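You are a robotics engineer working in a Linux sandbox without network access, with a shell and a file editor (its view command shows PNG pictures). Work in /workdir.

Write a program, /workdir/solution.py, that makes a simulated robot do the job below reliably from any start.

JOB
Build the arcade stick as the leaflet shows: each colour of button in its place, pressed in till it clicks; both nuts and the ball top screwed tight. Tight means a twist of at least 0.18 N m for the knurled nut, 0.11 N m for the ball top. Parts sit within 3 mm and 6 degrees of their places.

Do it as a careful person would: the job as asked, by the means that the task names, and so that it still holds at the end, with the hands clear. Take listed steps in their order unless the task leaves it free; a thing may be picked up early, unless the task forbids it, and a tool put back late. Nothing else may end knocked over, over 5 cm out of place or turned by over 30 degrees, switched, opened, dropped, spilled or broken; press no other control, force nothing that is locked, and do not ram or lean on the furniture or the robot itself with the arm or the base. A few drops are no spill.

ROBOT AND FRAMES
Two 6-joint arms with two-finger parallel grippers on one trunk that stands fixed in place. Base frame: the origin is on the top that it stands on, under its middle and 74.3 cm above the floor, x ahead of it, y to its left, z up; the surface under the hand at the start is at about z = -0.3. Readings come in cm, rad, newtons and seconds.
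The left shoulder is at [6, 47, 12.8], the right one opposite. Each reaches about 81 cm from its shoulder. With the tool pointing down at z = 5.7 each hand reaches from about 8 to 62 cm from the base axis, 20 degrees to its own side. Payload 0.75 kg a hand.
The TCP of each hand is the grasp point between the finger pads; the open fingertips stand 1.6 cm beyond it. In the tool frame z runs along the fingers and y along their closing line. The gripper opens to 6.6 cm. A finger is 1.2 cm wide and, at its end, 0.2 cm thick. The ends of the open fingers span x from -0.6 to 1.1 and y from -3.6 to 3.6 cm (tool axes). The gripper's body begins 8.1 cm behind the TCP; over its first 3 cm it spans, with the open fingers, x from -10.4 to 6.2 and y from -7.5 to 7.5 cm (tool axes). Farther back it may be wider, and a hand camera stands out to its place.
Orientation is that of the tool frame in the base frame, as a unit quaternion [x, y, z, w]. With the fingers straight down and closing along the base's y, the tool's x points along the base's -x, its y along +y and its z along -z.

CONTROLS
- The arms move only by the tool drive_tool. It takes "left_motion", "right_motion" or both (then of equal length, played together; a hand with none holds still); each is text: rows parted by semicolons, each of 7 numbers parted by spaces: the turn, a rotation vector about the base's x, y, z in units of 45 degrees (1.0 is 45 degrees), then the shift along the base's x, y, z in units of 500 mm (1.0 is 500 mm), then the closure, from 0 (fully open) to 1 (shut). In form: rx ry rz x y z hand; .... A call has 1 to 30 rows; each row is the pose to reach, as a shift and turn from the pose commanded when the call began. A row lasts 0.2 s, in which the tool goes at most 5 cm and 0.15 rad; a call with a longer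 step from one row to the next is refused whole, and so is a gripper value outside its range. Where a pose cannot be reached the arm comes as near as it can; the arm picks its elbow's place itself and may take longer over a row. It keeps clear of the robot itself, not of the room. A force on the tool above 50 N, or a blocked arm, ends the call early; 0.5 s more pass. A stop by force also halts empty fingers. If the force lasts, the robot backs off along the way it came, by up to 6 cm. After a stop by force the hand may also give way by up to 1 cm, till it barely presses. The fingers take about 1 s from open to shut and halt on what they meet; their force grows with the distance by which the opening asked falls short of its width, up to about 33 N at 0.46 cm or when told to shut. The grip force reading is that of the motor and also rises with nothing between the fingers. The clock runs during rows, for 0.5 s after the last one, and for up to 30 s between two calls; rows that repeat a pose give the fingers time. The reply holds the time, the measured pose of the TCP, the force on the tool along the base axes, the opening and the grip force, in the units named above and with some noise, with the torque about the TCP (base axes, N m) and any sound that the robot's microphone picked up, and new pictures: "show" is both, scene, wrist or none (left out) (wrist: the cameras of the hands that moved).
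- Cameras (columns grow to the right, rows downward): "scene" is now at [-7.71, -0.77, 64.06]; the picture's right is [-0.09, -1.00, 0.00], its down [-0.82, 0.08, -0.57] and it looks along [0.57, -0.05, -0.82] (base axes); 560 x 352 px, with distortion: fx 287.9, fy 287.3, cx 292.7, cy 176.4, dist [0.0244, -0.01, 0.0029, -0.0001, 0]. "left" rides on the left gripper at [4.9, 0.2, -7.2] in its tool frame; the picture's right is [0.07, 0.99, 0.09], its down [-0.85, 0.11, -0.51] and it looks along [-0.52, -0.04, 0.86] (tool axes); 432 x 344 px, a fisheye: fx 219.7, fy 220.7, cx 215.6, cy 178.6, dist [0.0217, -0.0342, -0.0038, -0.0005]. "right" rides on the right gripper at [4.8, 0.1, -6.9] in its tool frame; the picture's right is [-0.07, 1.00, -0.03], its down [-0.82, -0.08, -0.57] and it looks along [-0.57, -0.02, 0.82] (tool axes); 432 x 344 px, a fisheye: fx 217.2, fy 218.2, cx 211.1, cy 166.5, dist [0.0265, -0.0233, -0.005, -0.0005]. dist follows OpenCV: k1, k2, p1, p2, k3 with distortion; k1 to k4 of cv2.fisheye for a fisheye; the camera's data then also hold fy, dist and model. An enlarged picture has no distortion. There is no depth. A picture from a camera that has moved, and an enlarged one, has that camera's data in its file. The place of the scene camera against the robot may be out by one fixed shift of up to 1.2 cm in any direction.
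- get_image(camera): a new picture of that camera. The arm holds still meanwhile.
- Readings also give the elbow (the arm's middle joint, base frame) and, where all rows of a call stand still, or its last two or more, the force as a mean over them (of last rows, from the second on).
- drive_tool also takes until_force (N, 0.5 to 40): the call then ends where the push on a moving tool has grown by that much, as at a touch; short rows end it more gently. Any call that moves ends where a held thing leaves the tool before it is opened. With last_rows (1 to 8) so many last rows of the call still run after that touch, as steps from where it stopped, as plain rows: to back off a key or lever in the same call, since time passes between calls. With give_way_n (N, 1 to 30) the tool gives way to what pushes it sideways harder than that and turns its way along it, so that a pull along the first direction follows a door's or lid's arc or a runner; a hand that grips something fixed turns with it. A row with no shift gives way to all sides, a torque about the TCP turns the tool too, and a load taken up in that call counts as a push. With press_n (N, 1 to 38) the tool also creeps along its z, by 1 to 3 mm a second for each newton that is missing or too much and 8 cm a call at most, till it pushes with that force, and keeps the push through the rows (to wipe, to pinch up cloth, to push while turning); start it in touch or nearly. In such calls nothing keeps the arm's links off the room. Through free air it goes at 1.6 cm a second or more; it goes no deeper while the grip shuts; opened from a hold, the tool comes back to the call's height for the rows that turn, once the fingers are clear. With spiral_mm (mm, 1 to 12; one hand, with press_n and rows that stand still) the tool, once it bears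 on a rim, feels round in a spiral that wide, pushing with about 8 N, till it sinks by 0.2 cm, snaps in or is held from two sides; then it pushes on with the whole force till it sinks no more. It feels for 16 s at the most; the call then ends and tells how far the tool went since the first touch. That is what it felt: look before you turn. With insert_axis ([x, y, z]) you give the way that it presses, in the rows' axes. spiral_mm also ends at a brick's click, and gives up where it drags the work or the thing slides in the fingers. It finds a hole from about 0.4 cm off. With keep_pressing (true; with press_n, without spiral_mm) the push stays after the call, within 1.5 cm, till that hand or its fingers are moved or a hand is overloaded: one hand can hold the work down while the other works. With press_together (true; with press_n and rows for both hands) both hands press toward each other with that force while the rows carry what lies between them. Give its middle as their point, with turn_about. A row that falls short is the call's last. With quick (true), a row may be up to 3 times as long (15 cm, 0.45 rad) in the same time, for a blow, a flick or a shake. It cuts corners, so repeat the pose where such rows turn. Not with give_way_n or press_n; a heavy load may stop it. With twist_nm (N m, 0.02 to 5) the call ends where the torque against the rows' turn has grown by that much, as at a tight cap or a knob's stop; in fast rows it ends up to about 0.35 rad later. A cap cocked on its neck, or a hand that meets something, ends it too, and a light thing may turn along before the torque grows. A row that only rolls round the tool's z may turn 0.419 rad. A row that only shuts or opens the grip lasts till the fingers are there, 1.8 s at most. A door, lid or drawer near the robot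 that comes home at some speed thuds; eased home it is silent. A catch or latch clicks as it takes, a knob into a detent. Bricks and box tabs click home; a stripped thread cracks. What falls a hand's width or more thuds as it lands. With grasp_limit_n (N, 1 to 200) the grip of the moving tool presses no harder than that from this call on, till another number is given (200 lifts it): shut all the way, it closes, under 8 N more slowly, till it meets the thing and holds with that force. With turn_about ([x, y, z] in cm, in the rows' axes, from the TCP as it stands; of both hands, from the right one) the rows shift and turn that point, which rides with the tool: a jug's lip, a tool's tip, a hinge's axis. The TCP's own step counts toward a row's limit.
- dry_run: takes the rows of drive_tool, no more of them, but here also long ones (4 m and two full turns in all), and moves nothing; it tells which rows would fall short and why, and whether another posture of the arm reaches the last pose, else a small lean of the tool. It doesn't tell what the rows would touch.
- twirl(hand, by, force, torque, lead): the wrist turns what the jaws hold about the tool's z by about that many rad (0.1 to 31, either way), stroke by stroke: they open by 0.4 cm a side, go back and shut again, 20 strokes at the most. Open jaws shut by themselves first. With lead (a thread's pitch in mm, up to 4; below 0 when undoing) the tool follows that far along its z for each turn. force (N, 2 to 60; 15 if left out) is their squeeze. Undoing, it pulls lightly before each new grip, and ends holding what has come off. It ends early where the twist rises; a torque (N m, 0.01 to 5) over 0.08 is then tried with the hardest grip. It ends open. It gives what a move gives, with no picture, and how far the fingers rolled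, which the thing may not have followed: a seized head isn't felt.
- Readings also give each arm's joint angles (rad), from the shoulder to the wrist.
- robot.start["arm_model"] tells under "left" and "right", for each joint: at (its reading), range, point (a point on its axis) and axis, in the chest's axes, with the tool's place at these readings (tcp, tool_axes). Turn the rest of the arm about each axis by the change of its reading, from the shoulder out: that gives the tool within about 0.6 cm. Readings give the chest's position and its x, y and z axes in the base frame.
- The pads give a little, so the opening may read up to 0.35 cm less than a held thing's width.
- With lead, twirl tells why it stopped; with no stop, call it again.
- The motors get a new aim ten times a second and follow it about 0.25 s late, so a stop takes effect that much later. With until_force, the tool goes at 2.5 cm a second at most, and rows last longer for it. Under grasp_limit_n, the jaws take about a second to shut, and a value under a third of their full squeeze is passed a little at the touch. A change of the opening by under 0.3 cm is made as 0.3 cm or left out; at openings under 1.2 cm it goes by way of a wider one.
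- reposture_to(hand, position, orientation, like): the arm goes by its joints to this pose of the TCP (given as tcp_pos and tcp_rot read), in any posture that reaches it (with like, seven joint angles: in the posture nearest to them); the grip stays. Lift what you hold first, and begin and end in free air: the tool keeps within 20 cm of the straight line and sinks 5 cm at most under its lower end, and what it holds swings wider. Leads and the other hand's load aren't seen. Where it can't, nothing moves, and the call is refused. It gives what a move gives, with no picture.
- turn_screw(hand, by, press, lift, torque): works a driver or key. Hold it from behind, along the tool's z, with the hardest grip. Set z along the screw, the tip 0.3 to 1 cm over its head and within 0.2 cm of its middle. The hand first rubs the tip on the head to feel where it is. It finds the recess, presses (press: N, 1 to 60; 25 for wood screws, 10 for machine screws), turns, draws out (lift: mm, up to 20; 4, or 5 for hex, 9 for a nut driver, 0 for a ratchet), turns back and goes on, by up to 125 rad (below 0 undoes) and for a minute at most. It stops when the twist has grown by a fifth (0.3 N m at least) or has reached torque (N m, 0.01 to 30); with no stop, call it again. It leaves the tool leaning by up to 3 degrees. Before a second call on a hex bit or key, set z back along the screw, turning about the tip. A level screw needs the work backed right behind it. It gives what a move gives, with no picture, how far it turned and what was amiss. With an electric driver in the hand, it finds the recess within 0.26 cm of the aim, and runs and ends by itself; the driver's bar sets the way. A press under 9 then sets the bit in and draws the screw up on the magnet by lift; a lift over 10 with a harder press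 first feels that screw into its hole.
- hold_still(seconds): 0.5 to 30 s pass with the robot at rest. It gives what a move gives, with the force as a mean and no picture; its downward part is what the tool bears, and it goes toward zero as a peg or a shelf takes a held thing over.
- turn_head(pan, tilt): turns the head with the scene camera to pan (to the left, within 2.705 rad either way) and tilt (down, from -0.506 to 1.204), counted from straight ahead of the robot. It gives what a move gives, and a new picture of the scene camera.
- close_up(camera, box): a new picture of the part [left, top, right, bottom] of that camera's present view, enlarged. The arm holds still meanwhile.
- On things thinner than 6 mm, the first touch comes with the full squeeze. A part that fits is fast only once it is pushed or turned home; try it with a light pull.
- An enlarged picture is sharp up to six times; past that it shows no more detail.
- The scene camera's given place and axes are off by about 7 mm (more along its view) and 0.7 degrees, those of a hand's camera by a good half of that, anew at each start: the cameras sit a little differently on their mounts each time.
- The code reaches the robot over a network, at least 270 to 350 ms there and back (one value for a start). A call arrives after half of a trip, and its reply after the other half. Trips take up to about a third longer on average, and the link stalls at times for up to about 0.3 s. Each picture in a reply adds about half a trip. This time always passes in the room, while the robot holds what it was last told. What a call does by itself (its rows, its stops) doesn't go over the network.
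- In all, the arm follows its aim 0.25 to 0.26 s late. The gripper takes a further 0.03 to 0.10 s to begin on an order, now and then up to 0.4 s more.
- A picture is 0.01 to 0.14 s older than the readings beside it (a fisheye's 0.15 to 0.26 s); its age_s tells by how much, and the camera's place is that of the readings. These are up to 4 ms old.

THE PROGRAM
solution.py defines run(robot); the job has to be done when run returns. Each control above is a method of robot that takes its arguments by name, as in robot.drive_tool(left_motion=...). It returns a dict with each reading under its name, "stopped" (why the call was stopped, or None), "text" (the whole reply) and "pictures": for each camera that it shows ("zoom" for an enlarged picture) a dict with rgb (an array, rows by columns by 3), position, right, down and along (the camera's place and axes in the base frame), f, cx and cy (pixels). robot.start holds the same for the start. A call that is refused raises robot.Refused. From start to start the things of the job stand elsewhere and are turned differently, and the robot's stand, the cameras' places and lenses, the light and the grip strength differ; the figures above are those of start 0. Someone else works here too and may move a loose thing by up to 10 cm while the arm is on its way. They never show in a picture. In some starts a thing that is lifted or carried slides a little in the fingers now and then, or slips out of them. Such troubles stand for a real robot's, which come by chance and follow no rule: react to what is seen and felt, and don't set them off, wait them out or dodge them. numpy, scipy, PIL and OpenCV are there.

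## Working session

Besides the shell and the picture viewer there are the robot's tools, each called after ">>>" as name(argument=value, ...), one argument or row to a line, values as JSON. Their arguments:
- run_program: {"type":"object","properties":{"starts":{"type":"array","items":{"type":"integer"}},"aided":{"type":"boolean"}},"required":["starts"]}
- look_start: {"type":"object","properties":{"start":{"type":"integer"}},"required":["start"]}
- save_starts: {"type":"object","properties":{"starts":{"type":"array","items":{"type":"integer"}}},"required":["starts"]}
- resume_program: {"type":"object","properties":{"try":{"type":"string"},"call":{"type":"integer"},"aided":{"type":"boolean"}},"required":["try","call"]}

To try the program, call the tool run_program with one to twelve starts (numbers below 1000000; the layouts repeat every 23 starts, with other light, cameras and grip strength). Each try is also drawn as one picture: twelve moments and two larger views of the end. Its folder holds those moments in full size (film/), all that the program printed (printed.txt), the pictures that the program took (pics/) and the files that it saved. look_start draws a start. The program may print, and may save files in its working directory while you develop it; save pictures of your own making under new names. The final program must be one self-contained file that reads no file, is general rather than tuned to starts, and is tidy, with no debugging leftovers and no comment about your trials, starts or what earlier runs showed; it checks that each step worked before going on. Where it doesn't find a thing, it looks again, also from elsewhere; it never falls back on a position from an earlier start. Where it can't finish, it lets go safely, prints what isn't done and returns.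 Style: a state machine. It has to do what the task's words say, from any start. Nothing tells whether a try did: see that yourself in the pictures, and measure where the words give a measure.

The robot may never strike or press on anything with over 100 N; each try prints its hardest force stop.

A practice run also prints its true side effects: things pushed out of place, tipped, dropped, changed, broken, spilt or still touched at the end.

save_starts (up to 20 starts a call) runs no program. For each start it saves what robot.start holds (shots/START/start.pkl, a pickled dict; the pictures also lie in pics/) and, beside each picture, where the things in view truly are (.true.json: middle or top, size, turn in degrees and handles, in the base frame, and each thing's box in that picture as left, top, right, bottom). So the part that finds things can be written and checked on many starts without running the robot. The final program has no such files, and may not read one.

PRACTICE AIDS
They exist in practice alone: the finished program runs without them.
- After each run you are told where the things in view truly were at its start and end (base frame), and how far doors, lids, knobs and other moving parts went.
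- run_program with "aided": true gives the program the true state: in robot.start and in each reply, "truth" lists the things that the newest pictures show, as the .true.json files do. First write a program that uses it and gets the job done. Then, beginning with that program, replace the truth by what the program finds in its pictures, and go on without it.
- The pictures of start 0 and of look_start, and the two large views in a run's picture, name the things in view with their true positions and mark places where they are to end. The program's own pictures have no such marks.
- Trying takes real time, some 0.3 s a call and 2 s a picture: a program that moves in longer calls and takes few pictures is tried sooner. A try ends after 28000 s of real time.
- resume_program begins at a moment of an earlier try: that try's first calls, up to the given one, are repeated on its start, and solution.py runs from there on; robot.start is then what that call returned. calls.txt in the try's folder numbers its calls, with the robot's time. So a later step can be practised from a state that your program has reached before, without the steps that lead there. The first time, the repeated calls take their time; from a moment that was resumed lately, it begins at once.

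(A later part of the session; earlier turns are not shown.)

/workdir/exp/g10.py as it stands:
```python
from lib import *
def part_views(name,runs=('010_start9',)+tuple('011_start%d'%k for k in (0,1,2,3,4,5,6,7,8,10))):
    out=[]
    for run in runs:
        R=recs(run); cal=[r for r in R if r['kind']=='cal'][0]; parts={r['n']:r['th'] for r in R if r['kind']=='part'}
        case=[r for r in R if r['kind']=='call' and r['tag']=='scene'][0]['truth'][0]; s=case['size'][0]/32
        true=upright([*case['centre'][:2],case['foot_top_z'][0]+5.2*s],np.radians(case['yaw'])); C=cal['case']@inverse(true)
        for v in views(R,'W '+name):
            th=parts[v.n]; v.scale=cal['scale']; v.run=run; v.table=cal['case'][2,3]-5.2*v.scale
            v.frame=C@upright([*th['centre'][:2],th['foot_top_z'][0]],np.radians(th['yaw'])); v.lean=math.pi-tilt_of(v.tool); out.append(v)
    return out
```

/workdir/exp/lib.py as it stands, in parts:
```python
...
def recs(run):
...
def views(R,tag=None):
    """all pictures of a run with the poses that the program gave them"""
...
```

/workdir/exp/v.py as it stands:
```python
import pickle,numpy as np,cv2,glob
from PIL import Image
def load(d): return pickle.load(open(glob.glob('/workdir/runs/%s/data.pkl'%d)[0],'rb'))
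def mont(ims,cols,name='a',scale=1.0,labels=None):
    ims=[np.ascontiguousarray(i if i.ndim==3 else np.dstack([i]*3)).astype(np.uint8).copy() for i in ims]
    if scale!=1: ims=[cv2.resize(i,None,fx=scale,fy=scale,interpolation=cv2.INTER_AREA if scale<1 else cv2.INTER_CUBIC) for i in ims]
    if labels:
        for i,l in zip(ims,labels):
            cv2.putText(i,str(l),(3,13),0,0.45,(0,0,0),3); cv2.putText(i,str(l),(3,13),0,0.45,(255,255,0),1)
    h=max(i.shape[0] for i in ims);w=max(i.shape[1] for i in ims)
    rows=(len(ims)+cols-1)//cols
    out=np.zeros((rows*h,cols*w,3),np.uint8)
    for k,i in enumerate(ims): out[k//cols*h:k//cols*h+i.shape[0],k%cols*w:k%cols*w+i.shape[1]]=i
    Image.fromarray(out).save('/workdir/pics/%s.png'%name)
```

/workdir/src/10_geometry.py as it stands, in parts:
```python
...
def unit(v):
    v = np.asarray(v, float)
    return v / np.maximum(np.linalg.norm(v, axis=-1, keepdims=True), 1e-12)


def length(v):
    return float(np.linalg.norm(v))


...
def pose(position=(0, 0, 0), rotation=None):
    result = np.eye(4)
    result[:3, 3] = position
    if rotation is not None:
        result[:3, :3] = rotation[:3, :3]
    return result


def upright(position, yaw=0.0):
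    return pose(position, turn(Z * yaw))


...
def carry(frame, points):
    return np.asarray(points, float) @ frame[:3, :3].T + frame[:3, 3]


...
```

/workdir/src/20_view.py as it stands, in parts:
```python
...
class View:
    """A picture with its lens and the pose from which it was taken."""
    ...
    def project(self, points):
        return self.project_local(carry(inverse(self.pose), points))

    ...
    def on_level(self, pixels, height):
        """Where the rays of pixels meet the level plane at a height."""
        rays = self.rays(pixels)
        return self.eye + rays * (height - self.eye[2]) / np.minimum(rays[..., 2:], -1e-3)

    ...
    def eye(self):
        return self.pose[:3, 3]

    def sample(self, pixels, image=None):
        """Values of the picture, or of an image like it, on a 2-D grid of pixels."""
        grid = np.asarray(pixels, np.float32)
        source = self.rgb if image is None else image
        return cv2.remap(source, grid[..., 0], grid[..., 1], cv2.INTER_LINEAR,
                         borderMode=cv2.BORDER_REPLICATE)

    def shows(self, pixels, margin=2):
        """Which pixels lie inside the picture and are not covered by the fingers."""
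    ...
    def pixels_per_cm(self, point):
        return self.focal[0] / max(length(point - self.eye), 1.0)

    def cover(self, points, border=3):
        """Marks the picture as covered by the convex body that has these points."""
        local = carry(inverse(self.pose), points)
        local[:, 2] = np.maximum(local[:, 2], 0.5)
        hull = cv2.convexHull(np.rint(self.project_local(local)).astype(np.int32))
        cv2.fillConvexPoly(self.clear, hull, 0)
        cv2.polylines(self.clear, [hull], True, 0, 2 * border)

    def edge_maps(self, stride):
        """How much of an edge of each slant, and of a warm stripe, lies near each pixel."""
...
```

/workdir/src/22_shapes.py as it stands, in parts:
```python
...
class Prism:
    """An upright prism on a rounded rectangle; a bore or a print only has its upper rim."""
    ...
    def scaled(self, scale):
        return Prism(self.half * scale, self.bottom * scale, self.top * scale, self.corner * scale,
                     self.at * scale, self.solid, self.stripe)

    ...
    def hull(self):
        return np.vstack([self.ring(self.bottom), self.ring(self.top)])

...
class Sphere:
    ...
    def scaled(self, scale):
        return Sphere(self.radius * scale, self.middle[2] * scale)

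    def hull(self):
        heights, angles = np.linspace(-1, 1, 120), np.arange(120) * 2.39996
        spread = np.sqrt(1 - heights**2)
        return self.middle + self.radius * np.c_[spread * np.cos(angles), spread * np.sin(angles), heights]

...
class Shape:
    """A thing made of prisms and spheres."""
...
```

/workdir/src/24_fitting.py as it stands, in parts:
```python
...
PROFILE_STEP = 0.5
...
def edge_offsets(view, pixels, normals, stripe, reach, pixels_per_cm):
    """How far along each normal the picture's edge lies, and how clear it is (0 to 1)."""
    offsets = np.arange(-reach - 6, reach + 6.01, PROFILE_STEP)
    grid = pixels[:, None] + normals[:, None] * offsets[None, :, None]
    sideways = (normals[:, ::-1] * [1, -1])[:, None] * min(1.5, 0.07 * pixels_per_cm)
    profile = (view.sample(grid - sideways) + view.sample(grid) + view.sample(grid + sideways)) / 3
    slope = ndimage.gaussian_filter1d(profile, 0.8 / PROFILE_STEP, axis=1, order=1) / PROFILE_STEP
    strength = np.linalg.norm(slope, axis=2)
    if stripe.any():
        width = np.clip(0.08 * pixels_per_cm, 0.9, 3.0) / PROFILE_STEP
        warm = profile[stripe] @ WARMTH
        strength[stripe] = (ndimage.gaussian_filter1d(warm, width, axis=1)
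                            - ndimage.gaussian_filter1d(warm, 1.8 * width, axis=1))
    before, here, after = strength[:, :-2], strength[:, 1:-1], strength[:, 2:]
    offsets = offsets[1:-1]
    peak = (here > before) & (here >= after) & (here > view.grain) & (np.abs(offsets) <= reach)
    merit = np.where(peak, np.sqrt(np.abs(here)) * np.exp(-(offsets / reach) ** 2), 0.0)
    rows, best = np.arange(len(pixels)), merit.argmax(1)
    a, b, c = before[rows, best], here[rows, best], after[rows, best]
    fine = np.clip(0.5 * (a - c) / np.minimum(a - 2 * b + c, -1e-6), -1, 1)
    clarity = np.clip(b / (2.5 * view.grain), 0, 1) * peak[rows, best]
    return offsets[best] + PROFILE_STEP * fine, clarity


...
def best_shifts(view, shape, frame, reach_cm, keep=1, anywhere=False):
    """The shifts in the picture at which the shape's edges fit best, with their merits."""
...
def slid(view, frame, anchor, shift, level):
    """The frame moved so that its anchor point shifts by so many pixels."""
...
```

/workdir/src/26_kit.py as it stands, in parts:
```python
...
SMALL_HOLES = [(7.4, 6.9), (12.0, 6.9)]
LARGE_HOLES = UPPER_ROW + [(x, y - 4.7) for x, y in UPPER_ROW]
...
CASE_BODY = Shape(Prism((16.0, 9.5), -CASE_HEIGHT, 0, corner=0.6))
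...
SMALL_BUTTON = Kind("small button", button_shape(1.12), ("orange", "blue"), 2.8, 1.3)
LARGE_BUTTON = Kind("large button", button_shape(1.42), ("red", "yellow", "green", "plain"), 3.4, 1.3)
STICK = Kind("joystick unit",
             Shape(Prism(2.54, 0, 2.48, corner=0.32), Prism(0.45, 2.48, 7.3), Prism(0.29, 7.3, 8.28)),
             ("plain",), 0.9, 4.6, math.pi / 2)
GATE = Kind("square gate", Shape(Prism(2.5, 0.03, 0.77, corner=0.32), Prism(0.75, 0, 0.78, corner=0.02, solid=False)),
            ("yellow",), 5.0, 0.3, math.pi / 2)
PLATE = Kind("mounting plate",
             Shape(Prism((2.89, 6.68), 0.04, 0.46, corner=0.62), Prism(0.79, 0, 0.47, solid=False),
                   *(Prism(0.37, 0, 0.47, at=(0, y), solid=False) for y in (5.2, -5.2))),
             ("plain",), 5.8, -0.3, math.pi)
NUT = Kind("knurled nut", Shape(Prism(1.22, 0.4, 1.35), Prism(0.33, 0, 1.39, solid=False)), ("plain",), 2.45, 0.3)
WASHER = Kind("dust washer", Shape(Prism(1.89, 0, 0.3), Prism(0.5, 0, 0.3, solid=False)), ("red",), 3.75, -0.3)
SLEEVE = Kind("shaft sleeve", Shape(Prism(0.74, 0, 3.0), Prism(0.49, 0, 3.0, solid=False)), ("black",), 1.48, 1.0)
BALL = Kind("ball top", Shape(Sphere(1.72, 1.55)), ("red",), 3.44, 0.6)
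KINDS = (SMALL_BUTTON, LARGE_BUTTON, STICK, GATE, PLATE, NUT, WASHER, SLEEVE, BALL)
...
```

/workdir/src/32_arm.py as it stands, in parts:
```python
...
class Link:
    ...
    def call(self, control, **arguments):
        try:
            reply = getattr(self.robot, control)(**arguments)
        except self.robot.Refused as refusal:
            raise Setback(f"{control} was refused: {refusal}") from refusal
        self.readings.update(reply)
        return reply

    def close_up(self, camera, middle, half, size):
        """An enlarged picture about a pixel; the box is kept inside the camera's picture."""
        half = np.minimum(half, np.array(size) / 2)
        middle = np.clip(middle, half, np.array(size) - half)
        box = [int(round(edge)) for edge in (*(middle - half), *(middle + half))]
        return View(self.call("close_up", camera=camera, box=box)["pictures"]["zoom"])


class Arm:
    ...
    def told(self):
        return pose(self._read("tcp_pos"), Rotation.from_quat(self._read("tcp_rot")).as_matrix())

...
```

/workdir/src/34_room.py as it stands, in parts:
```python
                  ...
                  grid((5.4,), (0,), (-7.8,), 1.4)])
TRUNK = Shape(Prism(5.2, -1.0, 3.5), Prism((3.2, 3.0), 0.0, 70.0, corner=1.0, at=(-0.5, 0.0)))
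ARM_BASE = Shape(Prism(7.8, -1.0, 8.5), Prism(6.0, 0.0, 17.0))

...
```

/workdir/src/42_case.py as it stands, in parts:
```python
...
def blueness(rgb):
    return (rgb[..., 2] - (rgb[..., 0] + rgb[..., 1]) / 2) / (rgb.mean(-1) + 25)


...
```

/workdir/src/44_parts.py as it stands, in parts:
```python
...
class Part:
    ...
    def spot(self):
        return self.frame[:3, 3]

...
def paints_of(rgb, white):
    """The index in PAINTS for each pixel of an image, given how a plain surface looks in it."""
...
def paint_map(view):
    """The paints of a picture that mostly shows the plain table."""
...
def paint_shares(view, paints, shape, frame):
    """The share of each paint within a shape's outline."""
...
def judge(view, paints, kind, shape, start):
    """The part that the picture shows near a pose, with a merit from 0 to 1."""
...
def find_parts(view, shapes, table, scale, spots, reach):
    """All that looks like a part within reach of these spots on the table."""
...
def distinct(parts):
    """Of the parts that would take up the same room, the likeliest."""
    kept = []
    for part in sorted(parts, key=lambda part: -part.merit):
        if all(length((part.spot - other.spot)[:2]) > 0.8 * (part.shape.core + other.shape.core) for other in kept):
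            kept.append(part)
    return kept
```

View /workdir/pics/a.png

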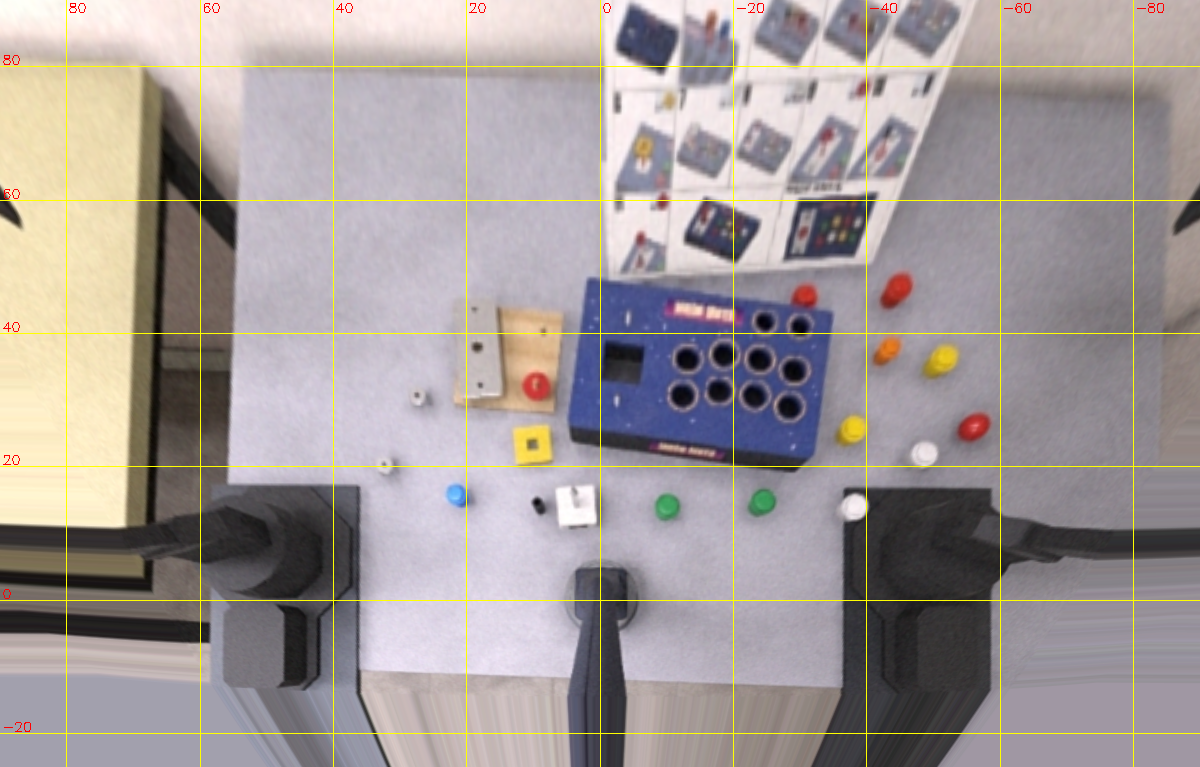

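```bash
cd /workdir && cat > src/43_leaflet.py <<'EOF'
# --------------------------------------------------------------------------
# Reading the leaflet; its frame lies in its lower right corner, z toward the reader
# --------------------------------------------------------------------------

SHEET = Shape(Prism((21.0, 14.85), -1.0, 0.0, corner=0.1, at=(-21.0, 14.85)))
SHEET_LEAN = 0.53
DRAWING_MIDDLE, DRAWING_SCALE = np.array([-8.9, 4.55, 0.0]), 0.359
PANEL_CORNERS = np.array([(-16, 9.5), (16, 9.5), (16, -9.5), (-16, -9.5)], np.float32)


def blue_patches(view, least_area):
    """Outlines of the dark blue patches in a picture, the largest first."""
    rgb = cv2.GaussianBlur(view.rgb, (0, 0), 0.7)
    bright = rgb[rgb.min(2) >= np.percentile(rgb.min(2), 70)].mean(0)
    rgb = rgb / bright * 200
    blue = (blueness(rgb) > 0.17) & (rgb.mean(2) < 105) & (view.clear > 0)
    blue = cv2.morphologyEx(blue.astype(np.uint8), cv2.MORPH_CLOSE, np.ones((3, 3), np.uint8))
    outlines = map(cv2.convexHull, cv2.findContours(blue, cv2.RETR_EXTERNAL, cv2.CHAIN_APPROX_SIMPLE)[0])
    outlines = [outline[:, 0] for outline in outlines if cv2.contourArea(outline) > least_area]
    return sorted(outlines, key=cv2.contourArea, reverse=True)


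def read_drawing(view):
    """The buttons' paints, and the drawing's corners, if the picture shows the stick from above."""
    for outline in blue_patches(view, 0.04 * view.width * view.height):
        box = cv2.boxPoints(cv2.minAreaRect(outline))
        corners = np.float32([outline[np.argmax(outline @ (unit(box[i] - box[i - 1]) + unit(box[i] - box[i - 3])))]
                              for i in range(4)])
        ring = np.array([(math.cos(a), math.sin(a)) for a in np.arange(12) * math.pi / 6])
        places = np.array(SMALL_HOLES + LARGE_HOLES)[:, None] + np.vstack([0.25 * ring, 0.6 * ring])
        white = view.rgb[view.rgb.min(2) >= np.percentile(view.rgb.min(2), 80)].mean(0)
        for first in range(4):
            turned = np.roll(corners, first, axis=0)
            pixels = cv2.perspectiveTransform(places, cv2.getPerspectiveTransform(PANEL_CORNERS, turned))
            colours = np.median(view.sample(pixels), axis=1, keepdims=True)
            paints = [PAINTS[index] for index in paints_of(colours, white).ravel()]
            if sorted(paints[:2]) == sorted(SMALL_BUTTON.paints) and sorted(paints[2:]) == sorted(LARGE_BUTTON.paints * 2):
                return paints, turned
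    return None


def locate_sheet(view, corners, table):
    """The leaflet's shape and pose, from the corners of its drawing."""
    drawn = DRAWING_MIDDLE + DRAWING_SCALE * np.c_[PANEL_CORNERS, np.zeros(4)]

    def frame_of(x, y, yaw, lean, _size):
        return pose((x, y, table), turn(Z * yaw) @ turn(X * (math.pi / 2 - lean)))

    def misfits(values):
        pixels = view.project(carry(frame_of(*values), drawn * values[4]))
        return np.r_[(pixels - corners).ravel() / 2, (values[3] - SHEET_LEAN) / 0.03, (values[4] - 1) / 0.1]

    right, left = view.on_level(corners[2:], table + 1.0)
    yaw = math.atan2(right[1] - left[1], right[0] - left[0])
    values = least_squares(misfits, [right[0], right[1], yaw, SHEET_LEAN, 1.0]).x
    return SHEET.scaled(values[4]), frame_of(*values)
EOF
cat > src/33_head.py <<'EOF'
class Head:
    """The head with the scene camera."""

    def __init__(self, link):
        self.link = link
        self.whole = View(link.readings["pictures"]["scene"])
        self.shift, self.twist = np.zeros(3), np.eye(3)

    def place(self, view):
        view.pose = pose(view.told[:3, 3] + self.shift, view.told[:3, :3] @ self.twist)
        return view

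    def correct(self, view, true_pose):
        """Learns the camera's error from a picture whose true pose is known."""
        self.shift, self.twist = true_pose[:3, 3] - view.told[:3, 3], view.told[:3, :3].T @ true_pose[:3, :3]
        self.place(self.whole)

    def turn(self, pan, tilt):
        self.whole = self.place(View(self.link.call("turn_head", pan=pan, tilt=tilt)["pictures"]["scene"]))
        return self.whole

    def zoom(self, pixels, margin=1.0):
        """An enlarged picture that holds these pixels."""
        size = np.array([self.whole.width, self.whole.height])
        low, high = pixels.min(0), pixels.max(0)
        return self.place(self.link.close_up("scene", (low + high) / 2,
                                             size * max(*((high - low) / size * margin), 1 / 7) / 2, size))

    def look(self, points):
        """An enlarged picture that holds these points; the head turns to them if it has to."""
        if not self.whole.shows(self.whole.project(points), margin=10).all():
            way = points.mean(0) - self.whole.eye
            self.turn(float(np.clip(math.atan2(way[1], way[0] + 15), -1.2, 1.2)),
                      float(np.clip(math.atan2(-way[2], length(way[:2])), 0.3, 1.2)))
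        return self.zoom(self.whole.project(points))
EOF
python3 - <<'EOF'
s=open('/workdir/src/34_room.py').read()
s=s.replace("""TRUNK = Shape(Prism(5.2, -1.0, 3.5), Prism((3.2, 3.0), 0.0, 70.0, corner=1.0, at=(-0.5, 0.0)))
ARM_BASE = Shape(Prism(7.8, -1.0, 8.5), Prism(6.0, 0.0, 17.0))""","""TRUNK = Shape(Prism(5.4, -1.0, 3.5), Prism((3.0, 2.6), 0.0, 45.0, corner=1.0, at=(-0.5, 0.0)))
ARM_BASE = Shape(Prism(10.0, -1.0, 1.0), Prism(7.5, -1.0, 8.5), Prism(6.0, 0.0, 17.0))""")
open('/workdir/src/34_room.py','w').write(s)
EOF
cd exp && cat > g13.py <<'EOF'
from g10 import *
import time
def crop_view(v,pixels,margin):
    lo,hi=pixels.min(0),pixels.max(0); c=(lo+hi)/2; k=1/max((hi-lo)/[560,350]*margin)
    M=np.array([[k,0,280-k*c[0]],[0,k,175-k*c[1]]]); p=dict(v.r['pics']['zoom']); p['rgb']=cv2.warpAffine(v.rgb,M,(560,350),flags=cv2.INTER_CUBIC,borderMode=cv2.BORDER_REPLICATE)
    p['f']*=k; p.pop('fy',0); p['cx'],p['cy']=M@[*v.centre,1]+.5; w=View(p); w.pose=v.pose; return w
for k in map(int,sys.argv[1:]):
    R=recs('011_start%d'%k); cal=[r for r in R if r['kind']=='cal'][0]; s=cal['scale']; z=cal['case'][2,3]-5.2*s
    th=[r for r in R if r['kind']=='truth'][0]['things']
    v=views(R,'leaf')[0]; v.cover(carry(cal['case'],CASE_BODY.scaled(s).pieces[0].hull())); sheet=None
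    for o in blue_patches(v,100):
        w=crop_view(v,o,1.5); r=read_drawing(w)
        if r: sheet=locate_sheet(w,r[1],z); print(k,''.join(p[0] for p in r[0]),sheet[1][:3,3],carry(sheet[1],[-2*sheet[0].pieces[0].half[0],0,0])); break
    shapes={K:K.shape.scaled(s) for K in KINDS}; found=[]; t=time.time()
    V=views(R,'tile'); spots=np.array([[x,y,z] for x in np.arange(0,66,8) for y in np.arange(-60,61,8)])
    own=np.argmin([np.abs((v.project(spots)-[280,175])/[280,175]).max(1) for v in V],0)
    for i,v in enumerate(V):
        for sh,fr in [(CASE_BODY.scaled(s),cal['case']),(TRUNK,np.eye(4))]+[(ARM_BASE,pose((6,y,0))) for y in(47,-47)]+([sheet] if sheet else []):
            for p in sh.solids: v.cover(carry(fr,p.hull()))
        found+=find_parts(v,shapes,z,s,spots[own==i],4.5); v._edge_maps.clear()
    out=[]
    for p in distinct(found):
        d=[length((p.spot-t_['centre'])[:2]) if t_['name'][:4]==p.kind.name[:4] else 99 for t_ in th]
        riv=max([q.merit for q in found if q.kind is not p.kind and length((p.spot-q.spot)[:2])<2]+[0])
        out.append('%s-%s %.2f/%.2f %s'%(p.kind.name[:4],p.paint[:3],p.merit,riv,'ok%.1f'%min(d) if min(d)<2 else '(%d,%d)'%tuple(p.spot[:2])))
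    print('  %d %.0fs'%(len(out),time.time()-t),'; '.join(out))
EOF
(python3 g13.py 0 1 2 > /tmp/a.txt 2>&1 & python3 g13.py 5 7 10 > /tmp/b.txt 2>&1; wait; cat /tmp/a.txt /tmp/b.txt)
```

```text
  47 48s moun-pla 0.97/0.00 ok0.4; ball-red 0.94/0.50 ok0.5; joys-pla 0.94/0.35 ok0.3; knur-pla 0.88/0.40 ok0.3; shaf-bla 0.85/0.00 ok0.4; larg-pla 0.82/0.51 ok0.4; larg-pla 0.78/0.55 ok0.4; larg-gre 0.78/0.00 ok0.3; dust-red 0.78/0.52 ok0.8; smal-ora 0.77/0.00 (28,-29); larg-yel 0.74/0.00 ok0.4; larg-gre 0.72/0.00 (26,-39); larg-yel 0.72/0.00 ok0.4; knur-pla 0.71/0.43 ok0.2; smal-blu 0.71/0.00 (34,-36); moun-pla 0.65/0.00 (2,38); moun-pla 0.64/0.00 (63,-6); larg-red 0.63/0.58 ok0.4; moun-pla 0.61/0.00 (9,38); knur-pla 0.61/0.00 (69,-5); larg-red 0.60/0.59 ok0.4; knur-pla 0.55/0.41 (59,16); moun-pla 0.53/0.38 (64,16); knur-pla 0.53/0.53 (59,-8); knur-pla 0.51/0.00 (57,19); moun-pla 0.49/0.41 (61,65); knur-pla 0.48/0.49 (61,15); moun-pla 0.48/0.00 (69,26); knur-pla 0.47/0.00 (58,13); moun-pla 0.44/0.00 (61,25); knur-pla 0.43/0.38 (23,31); moun-pla 0.43/0.00 (-1,-28); moun-pla 0.43/0.00 (67,-26); moun-pla 0.42/0.00 (61,-24); larg-pla 0.42/0.49 (68,-8); moun-pla 0.42/0.00 (29,16); moun-pla 0.40/0.00 (60,0); moun-pla 0.40/0.00 (34,26); moun-pla 0.39/0.00 (42,7); moun-pla 0.39/0.00 (58,7); knur-pla 0.39/0.43 (14,30); larg-pla 0.38/0.00 (70,-17); knur-pla 0.37/0.00 (65,8); shaf-bla 0.37/0.00 (51,64); moun-pla 0.36/0.00 (53,-4); moun-pla 0.36/0.39 (0,-33); larg-pla 0.36/0.00 (53,-34)
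  61 44s ball-red 1.00/0.48 ok0.7; moun-pla 0.87/0.00 ok0.6; knur-pla 0.86/0.52 ok0.4; dust-red 0.83/0.61 ok0.8; larg-gre 0.83/0.00 (13,-9); ball-red 0.81/0.62 (43,-29); smal-blu 0.78/0.00 (15,20); knur-pla 0.76/0.42 ok0.3; larg-pla 0.75/0.39 ok0.1; larg-gre 0.75/0.00 ok0.2; larg-yel 0.69/0.00 ok0.2; moun-pla 0.69/0.60 (62,-17); smal-ora 0.65/0.00 (36,-41); larg-yel 0.65/0.00 ok0.2; moun-pla 0.65/0.48 (65,-13); larg-red 0.64/0.59 ok0.3; knur-pla 0.63/0.00 (66,-26); moun-pla 0.62/0.00 (67,-5); knur-pla 0.61/0.50 (61,-34); knur-pla 0.61/0.53 (64,-25); moun-pla 0.61/0.00 (61,-9); knur-pla 0.60/0.47 (68,-43); larg-pla 0.59/0.00 ok0.1; moun-pla 0.58/0.00 (54,-3); moun-pla 0.58/0.00 (54,-28); moun-pla 0.56/0.00 (68,-23); moun-pla 0.55/0.47 (67,-32); moun-pla 0.54/0.49 (53,-12); knur-pla 0.52/0.42 (49,-5); moun-pla 0.50/0.00 (-3,37); moun-pla 0.50/0.00 (53,59); moun-pla 0.50/0.45 (64,56); larg-pla 0.50/0.49 (61,-29); knur-pla 0.47/0.51 (49,-8); knur-pla 0.47/0.00 (60,-32); knur-pla 0.47/0.47 (65,-40); knur-pla 0.46/0.50 (63,-6); moun-pla 0.45/0.00 (54,-44); shaf-bla 0.45/0.00 (57,55); knur-pla 0.45/0.00 (60,55); joys-pla 0.45/0.00 (13,37); moun-pla 0.44/0.00 (60,-47); joys-pla 0.44/0.38 (31,16); moun-pla 0.43/0.00 (43,56); knur-pla 0.43/0.39 (50,-38); larg-pla 0.43/0.36 (62,-37); moun-pla 0.43/0.00 (45,-24); knur-pla 0.43/0.46 (51,-28); knur-pla 0.41/0.49 (58,-8); moun-pla 0.40/0.00 (50,-16); larg-pla 0.39/0.44 (62,-42); moun-pla 0.39/0.00 (39,60); knur-pla 0.39/0.40 (60,-3); moun-pla 0.39/0.00 (35,24); moun-pla 0.38/0.00 (67,2); moun-pla 0.38/0.00 (-2,-61); knur-pla 0.37/0.00 (35,55); larg-pla 0.37/0.00 (53,-8); shaf-bla 0.36/0.00 (61,62); knur-pla 0.36/0.00 (35,63); moun-pla 0.35/0.00 (42,18)
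2 obgyrprpyg [ 55.75 -13.06   0.01] [66.28 25.27  0.01]
  46 43s ball-red 0.95/0.54 ok0.3; knur-pla 0.94/0.00 ok0.4; moun-pla 0.93/0.00 ok0.6; squa-yel 0.91/0.00 ok0.4; knur-pla 0.90/0.00 ok0.8; shaf-bla 0.87/0.00 ok0.7; smal-blu 0.85/0.00 (51,-4); joys-pla 0.85/0.46 ok0.2; larg-pla 0.81/0.53 ok0.6; dust-red 0.79/0.58 ok0.9; larg-yel 0.78/0.00 ok0.8; larg-red 0.77/0.67 ok0.4; larg-gre 0.77/0.00 (47,-34); smal-ora 0.76/0.00 (19,-27); larg-gre 0.75/0.00 ok0.6; larg-red 0.72/0.54 ok0.8; moun-pla 0.60/0.00 (9,37); moun-pla 0.54/0.41 (-2,-8); moun-pla 0.54/0.00 (0,10); knur-pla 0.52/0.45 (22,32); moun-pla 0.50/0.00 (59,-12); knur-pla 0.50/0.41 (24,32); moun-pla 0.49/0.39 (37,-13); moun-pla 0.47/0.00 (58,-7); larg-pla 0.47/0.45 ok0.0; moun-pla 0.46/0.00 (0,27); moun-pla 0.46/0.00 (64,17); moun-pla 0.45/0.00 (-2,38); larg-pla 0.45/0.00 (32,37); moun-pla 0.43/0.00 (0,17); moun-pla 0.43/0.00 (30,-62); moun-pla 0.42/0.00 (64,13); knur-pla 0.41/0.45 (20,34); joys-pla 0.40/0.51 (43,37); shaf-bla 0.40/0.00 (15,-36); moun-pla 0.39/0.00 (44,42); larg-pla 0.39/0.00 (45,-33); larg-pla 0.38/0.00 (54,42); joys-pla 0.38/0.00 (36,-23); larg-pla 0.37/0.58 (49,56); moun-pla 0.37/0.00 (63,7); knur-pla 0.37/0.00 (58,43); knur-pla 0.37/0.36 (29,-11); knur-pla 0.37/0.36 (27,36); moun-pla 0.36/0.00 (30,42); moun-pla 0.35/0.00 (36,-63)
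  49 41s ball-red 1.00/0.51 ok0.5; squa-yel 0.97/0.00 ok0.3; joys-pla 0.89/0.44 ok0.2; ball-red 0.89/0.88 (50,-17); moun-pla 0.87/0.00 ok0.4; knur-pla 0.86/0.59 ok0.2; larg-pla 0.86/0.61 ok0.1; knur-pla 0.85/0.56 ok0.2; larg-yel 0.84/0.00 ok0.3; smal-ora 0.84/0.36 (44,-40); larg-yel 0.82/0.00 ok0.2; dust-red 0.81/0.53 ok0.9; shaf-bla 0.78/0.00 ok0.2; larg-gre 0.77/0.00 (19,-35); larg-pla 0.75/0.51 ok0.2; smal-blu 0.75/0.00 (36,-34); larg-gre 0.70/0.00 ok0.1; moun-pla 0.69/0.00 (-3,38); ball-red 0.69/0.68 (49,-34); moun-pla 0.67/0.40 (57,9); moun-pla 0.62/0.41 (66,-14); moun-pla 0.61/0.47 (56,5); knur-pla 0.58/0.00 (64,12); moun-pla 0.57/0.00 (61,0); knur-pla 0.57/0.46 (53,8); knur-pla 0.56/0.51 (60,-16); moun-pla 0.54/0.00 (-3,-9); joys-pla 0.52/0.37 (67,9); knur-pla 0.52/0.00 (22,-11); knur-pla 0.52/0.39 (59,-8); knur-pla 0.51/0.43 (70,9); knur-pla 0.50/0.43 (64,-23); moun-pla 0.49/0.00 (69,1); larg-pla 0.47/0.37 (64,5); moun-pla 0.46/0.00 (50,4); moun-pla 0.45/0.00 (70,-28); knur-pla 0.45/0.37 (33,24); joys-pla 0.44/0.00 (63,63); knur-pla 0.44/0.45 (61,-13); joys-pla 0.43/0.40 (60,60); knur-pla 0.42/0.43 (65,-25); moun-pla 0.41/0.00 (58,-3); shaf-bla 0.40/0.00 (29,58); knur-pla 0.40/0.00 (64,0); larg-pla 0.39/0.00 (67,5); moun-pla 0.38/0.00 (62,-9); knur-pla 0.38/0.36 (36,19); larg-pla 0.36/0.40 (28,22); joys-pla 0.36/0.00 (-2,-32)
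7 obgyrprpyg [ 51.13 -35.37  -0.24] [56.69  7.34 -0.24]
  46 53s squa-yel 0.99/0.00 ok0.8; moun-pla 0.97/0.00 ok0.4; shaf-bla 0.91/0.37 ok0.6; joys-pla 0.89/0.42 ok0.6; ball-red 0.89/0.48 ok0.6; larg-pla 0.87/0.51 ok0.5; smal-blu 0.82/0.00 (16,-18); larg-yel 0.79/0.00 ok0.4; dust-red 0.78/0.52 ok0.4; smal-ora 0.77/0.00 (3,-31); larg-pla 0.76/0.53 ok0.3; knur-pla 0.75/0.41 ok0.7; moun-pla 0.71/0.00 (-3,39); larg-red 0.65/0.58 ok0.4; larg-gre 0.63/0.00 (47,-47); larg-red 0.63/0.58 ok0.3; moun-pla 0.62/0.00 (8,38); moun-pla 0.53/0.00 (54,-13); moun-pla 0.52/0.00 (52,-28); larg-pla 0.52/0.48 (54,6); moun-pla 0.50/0.00 (57,0); moun-pla 0.45/0.00 (61,5); moun-pla 0.45/0.00 (52,-23); moun-pla 0.45/0.00 (70,11); shaf-bla 0.43/0.39 (66,57); moun-pla 0.43/0.43 (37,25); joys-pla 0.43/0.00 (12,37); knur-pla 0.43/0.40 (68,54); larg-pla 0.41/0.00 (0,36); moun-pla 0.41/0.00 (62,11); knur-pla 0.41/0.00 (38,57); knur-pla 0.41/0.38 ok1.8; knur-pla 0.41/0.00 (47,-50); moun-pla 0.40/0.35 (-3,-5); moun-pla 0.40/0.00 (8,-31); moun-pla 0.39/0.00 (-3,5); moun-pla 0.39/0.00 (44,57); knur-pla 0.39/0.00 (44,-45); moun-pla 0.38/0.00 (56,-35); knur-pla 0.38/0.40 (65,55); knur-pla 0.37/0.41 (4,33); joys-pla 0.37/0.35 (51,-35); shaf-bla 0.37/0.00 (58,55); moun-pla 0.37/0.00 (49,21); knur-pla 0.36/0.00 (39,63); moun-pla 0.35/0.00 (21,-22)
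  52 55s knur-pla 0.90/0.49 ok0.2; squa-yel 0.88/0.00 ok0.2; knur-pla 0.87/0.44 ok0.2; ball-red 0.86/0.45 ok0.3; smal-blu 0.85/0.00 (23,-40); larg-gre 0.84/0.00 ok0.3; moun-pla 0.84/0.00 ok0.2; larg-pla 0.83/0.52 ok0.4; larg-gre 0.82/0.00 (2,-33); larg-yel 0.80/0.00 ok0.2; larg-pla 0.78/0.56 ok0.3; larg-yel 0.77/0.00 ok0.2; dust-red 0.74/0.53 ok0.7; smal-ora 0.73/0.00 (48,-43); larg-red 0.69/0.56 ok0.5; larg-red 0.69/0.62 ok0.4; moun-pla 0.62/0.45 (69,-1); moun-pla 0.61/0.59 (0,38); knur-pla 0.59/0.41 (57,8); knur-pla 0.58/0.44 (68,-16); knur-pla 0.57/0.46 (70,-25); joys-pla 0.57/0.00 (59,-14); knur-pla 0.56/0.38 (54,11); moun-pla 0.56/0.00 (8,37); moun-pla 0.56/0.44 (62,8); moun-pla 0.55/0.00 (69,4); moun-pla 0.53/0.00 (-1,-11); moun-pla 0.53/0.44 (-1,7); moun-pla 0.52/0.00 (61,2); moun-pla 0.50/0.00 (-2,27); knur-pla 0.50/0.46 (67,-20); knur-pla 0.49/0.44 (70,-16); moun-pla 0.49/0.40 (70,-10); moun-pla 0.48/0.00 (-1,1); knur-pla 0.48/0.00 (49,30); moun-pla 0.46/0.00 (-1,18); joys-pla 0.45/0.51 (-1,-6); moun-pla 0.45/0.00 (60,-32); moun-pla 0.45/0.00 (59,17); knur-pla 0.44/0.00 (35,60); moun-pla 0.44/0.00 (65,-33); moun-pla 0.43/0.00 (-1,-24); joys-pla 0.43/0.37 (-1,-32); moun-pla 0.42/0.38 (36,23); moun-pla 0.41/0.00 (54,4); joys-pla 0.40/0.46 (53,8); joys-pla 0.40/0.00 (61,-26); knur-pla 0.40/0.39 (65,63); larg-pla 0.39/0.00 (67,12); joys-pla 0.39/0.00 (54,-13); larg-pla 0.39/0.39 (67,7); knur-pla 0.37/0.00 (62,60)
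```

```bash
cd /workdir/exp && python3 - <<'EOF'
from lib import *
ims=[]
pal=np.array([[255,0,255],[200,200,200],[0,0,0],[255,0,0],[255,128,0],[255,255,0],[0,200,0],[0,100,255]])
for k,i in ((1,4),(10,4)):
    R=recs('011_start%d'%k); v=views(R,'tile')[i]; print(v.grain, v.pixels_per_cm(np.array([20,0,0])))
    ims+=[v.rgb,v.edge_maps(1)[:8].max(0)*255/.8,pal[paint_map(v)]]
mont([np.clip(i,0,255) for i in ims],3)
EOF
```

```text
3.7653255462646484 9.333385813581028
1.7339447021484375 12.254156973553464
```

View /workdir/pics/a.png

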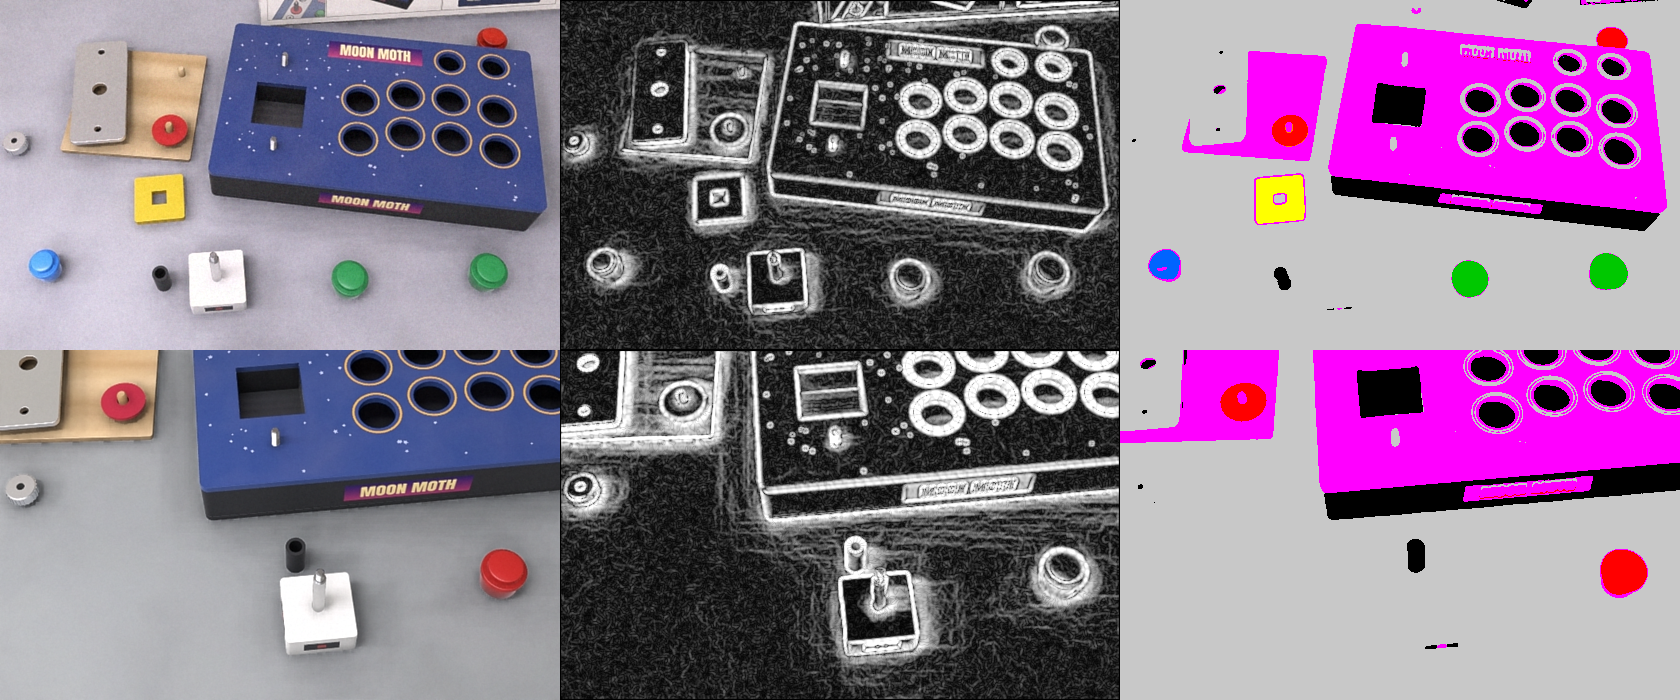

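```bash
cd /workdir && python3 - <<'EOF'
s=open('src/24_fitting.py').read()
s=s.replace("""    clarity = np.clip(b / (2.5 * view.grain), 0, 1) * peak[rows, best]
""","""    floor = ndimage.minimum_filter1d(here, int(8 / PROFILE_STEP) + 1, axis=1)[rows, best]
    clarity = np.clip((b - floor) / (1.2 * view.grain) - 0.5, 0, 1) * peak[rows, best]
""")
open('src/24_fitting.py','w').write(s)
EOF
cd exp && cat > g14.py <<'EOF'
from g10 import *
import time
NAMES={'joys':STICK,'squa':GATE,'moun':PLATE,'dust':WASHER,'shaf':SLEEVE,'knur':NUT,'ball':BALL,'larg':LARGE_BUTTON}
res={}
for k in map(int,sys.argv[2:]):
    R=recs('011_start%d'%k); cal=[r for r in R if r['kind']=='cal'][0]; s=cal['scale']; z=cal['case'][2,3]-5.2*s
    th=[r for r in R if r['kind']=='truth'][0]['things'][1:]; shapes={K:K.shape.scaled(s) for K in KINDS}
    if sys.argv[1]=='S': pairs=zip(views(R,'S '),th)
    if sys.argv[1]=='W': P={r['n']:r['th'] for r in R if r['kind']=='part'}; pairs=[(v,P[v.n]) for v in views(R,'W ')]
    if sys.argv[1]=='T':
        V=views(R,'tile'); pairs=[(min(V,key=lambda v:np.abs((v.project(t['centre'])-[280,175])/[280,175]).max()),t) for t in th]
    for v,t in pairs:
        if sys.argv[1]!='W': v.cover(carry(cal['case'],CASE_BODY.scaled(s).pieces[0].ring(0)))
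        spot=np.array([*t['centre'][:2],z])+np.r_[np.random.uniform(-1,1,2),0]*(4 if sys.argv[1]=='T' else 1); K=NAMES[t['name'][:4]]
        F=[p for p in find_parts(v,shapes,z,s,[spot],4.5 if sys.argv[1]=='T' else 1.5)]
        near=[p for p in F if length((p.spot-t['centre'])[:2])<1.5]; v._edge_maps.clear()
        riv=max([(p.merit,p.kind.name[0]) for p in near if p.kind is not K]+[(0,'')])
        res.setdefault(t['name'][:4],[]).append('%d'%(100*max([p.merit for p in near if p.kind is K]+[0]))+('/%s%d'%(riv[1],100*riv[0]) if riv[0] else ''))
for k,v in res.items(): print(k,' '.join(v))
EOF
(python3 g14.py S 0 1 5 7 8 > /tmp/a.txt 2>&1 & python3 g14.py T 0 1 5 7 8 > /tmp/b.txt 2>&1; wait; cat /tmp/a.txt /tmp/b.txt)
```

```text
joys 91 92 90 86 93/m35
squa 99 86 100 0 0
moun 0 77 73 66 96
dust 87 82/b50 91/b48 85/b37 92/b48
shaf 95 85/m36 95 94 97
knur 62 66 66 81 80/l40 73 63 61 78/l36 0
ball 90 100/d36 100/d54 88/d43 96
larg 73 0 63/d42 0 69/d40 54/k43 73 82 79 65/b41 64 75/b57 81/k37 0 74 79 71/b47 82/k56 87/b59 83/k43 81 72 80 0/s41 75/k36 58/b40 82/k36 88 79 80 71/d43 78/k35 71/b100 0/s40 78
joys 93 83 91 88 84
squa 0 100 96 99 0
moun 96 87 84 95 97
dust 76/b51 83/b60 82/b57 77/b51 80/b55
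shaf 84 89/m35 80 90 94
knur 75/l39 86/l36 75/l35 83/l50 86/l58 85/l54 81/l46 75 69/l41 54
ball 93/d44 100/d49 100/d53 88/l45 95/d43
larg 76 71 63/b56 81/k53 59/b59 77/k48 73 69 64 62/b59 63/k35 61/b78 74 69 70 85 67/b67 86/k56 86/b88 74/k51 0 78 79 62/b57 76/k49 63/b53 86/k39 88 75 76 66/b56 78/k43 81/b98 66/k39 83
```

```bash
cd /workdir/exp && python3 - <<'EOF'
from g10 import *
for k in (7,8):
    R=recs('011_start%d'%k); cal=[r for r in R if r['kind']=='cal'][0]; s=cal['scale']; z=cal['case'][2,3]-5.2*s
    t=[r for r in R if r['kind']=='truth'][0]['things'][2]; v=views(R,'S sq')[0]; sh=GATE.shape.scaled(s); print(t['yaw']%90,v.project(t['centre']))
    for yaw in np.arange(0,1.57,.19):
        fr=upright([*t['centre'][:2],z],yaw); m,sf=best_shifts(v,sh,fr,1.5,3,True)[0]; p=judge(v,paint_map(v),GATE,sh,slid(v,fr,Z*.6,sf,True)); print(round(yaw*57),round(m,2),round(p.merit,2),end=' | ')
    print({k:round(float(x),2) for k,x in paint_shares(v,paint_map(v),sh,p.frame).items() if x>.02})
EOF
```

```text
36.0 [280.95 177.04]
0 0.16 0.04 | 11 0.19 0.04 | 22 0.26 0.05 | 32 0.36 0.11 | 43 0.35 0.12 | 54 0.27 0.04 | 65 0.23 0.05 | 76 0.15 0.04 | 87 0.15 0.04 | {'other': 0.03, 'plain': 0.46, 'black': 0.18, 'yellow': 0.32}
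51.0 [283.23 179.88]
0 0.12 0.0 | 11 0.12 0.0 | 22 0.17 0.0 | 32 0.22 0.0 | 43 0.49 0.01 | 54 0.62 0.01 | 65 0.26 0.0 | 76 0.18 0.0 | 87 0.14 0.0 | {'other': 0.68, 'plain': 0.28, 'yellow': 0.04}
```

```bash
cd /workdir/exp && python3 - <<'EOF'
from g10 import *
for k in (0,1,2,3,4,5,6,7,8,10):
    R=recs('011_start%d'%k); th=[r for r in R if r['kind']=='truth'][0]['things']; V=views(R,'tile'); out=[]
    for t,r in ((th[2],1.7),(th[4],3.0)):
        v=min(V,key=lambda v:np.abs((v.project(t['centre'])-[280,175])/[280,175]).max())
        a=np.linspace(0,6.28,24); c=np.median(v.sample(v.project(t['centre']+np.c_[r*np.cos(a),r*np.sin(a),0*a])[None])[0],0)
        p=v.rgb.reshape(-1,3); b=p.max(1); w=np.median(p[(p.min(1)>.65*b)&(b>.5*np.percentile(b,90))],0)
        out.append(cv2.cvtColor((c/w).astype('f4')[None,None],cv2.COLOR_RGB2HSV)[0,0])
    v=views(R,'leaf')[0]; cal=[r for r in R if r['kind']=='cal'][0]; v.cover(carry(cal['case'],CASE_BODY.scaled(cal['scale']).pieces[0].hull()))
    print(k,*out,w,[int(cv2.contourArea(o)) for o in blue_patches(v,100)])
EOF
```

```text
0 [59.12  0.55  1.43] [35.52  0.41  1.3 ] [175. 163. 150.] [2649, 1452, 783]
1 [52.35  0.71  1.34] [38.66  0.33  1.14] [188. 180. 191.] [1480, 847, 485]
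2 [53.01  0.76  1.19] [33.34  0.32  0.93] [183. 199. 199.] [2564, 1282, 434]
3 [50.05  0.71  1.34] [40.15  0.4   0.96] [197. 204. 184.] [2074, 1255, 730]
4 [49.43  0.83  1.33] [28.19  0.26  1.07] [158. 152. 166.] [3079, 1665, 937]
5 [56.15  0.6   1.21] [36.    0.31  0.99] [210. 198. 197.] [1671, 1006, 601, 112]
6 [64.21  0.48  1.25] [42.11  0.28  1.25] [201. 180. 180.] [2027, 1172, 670]
7 [51.07  0.78  1.4 ] [30.09  0.36  1.22] [159. 165. 167.] [2485, 1318, 724]
8 [54.88  0.51  1.13] [26.91  0.21  0.99] [228. 229. 217.] [2743, 1688, 945]
10 [48.42  0.71  1.41] [31.9   0.35  1.22] [170. 170. 170.] [2532, 1651, 915]
```

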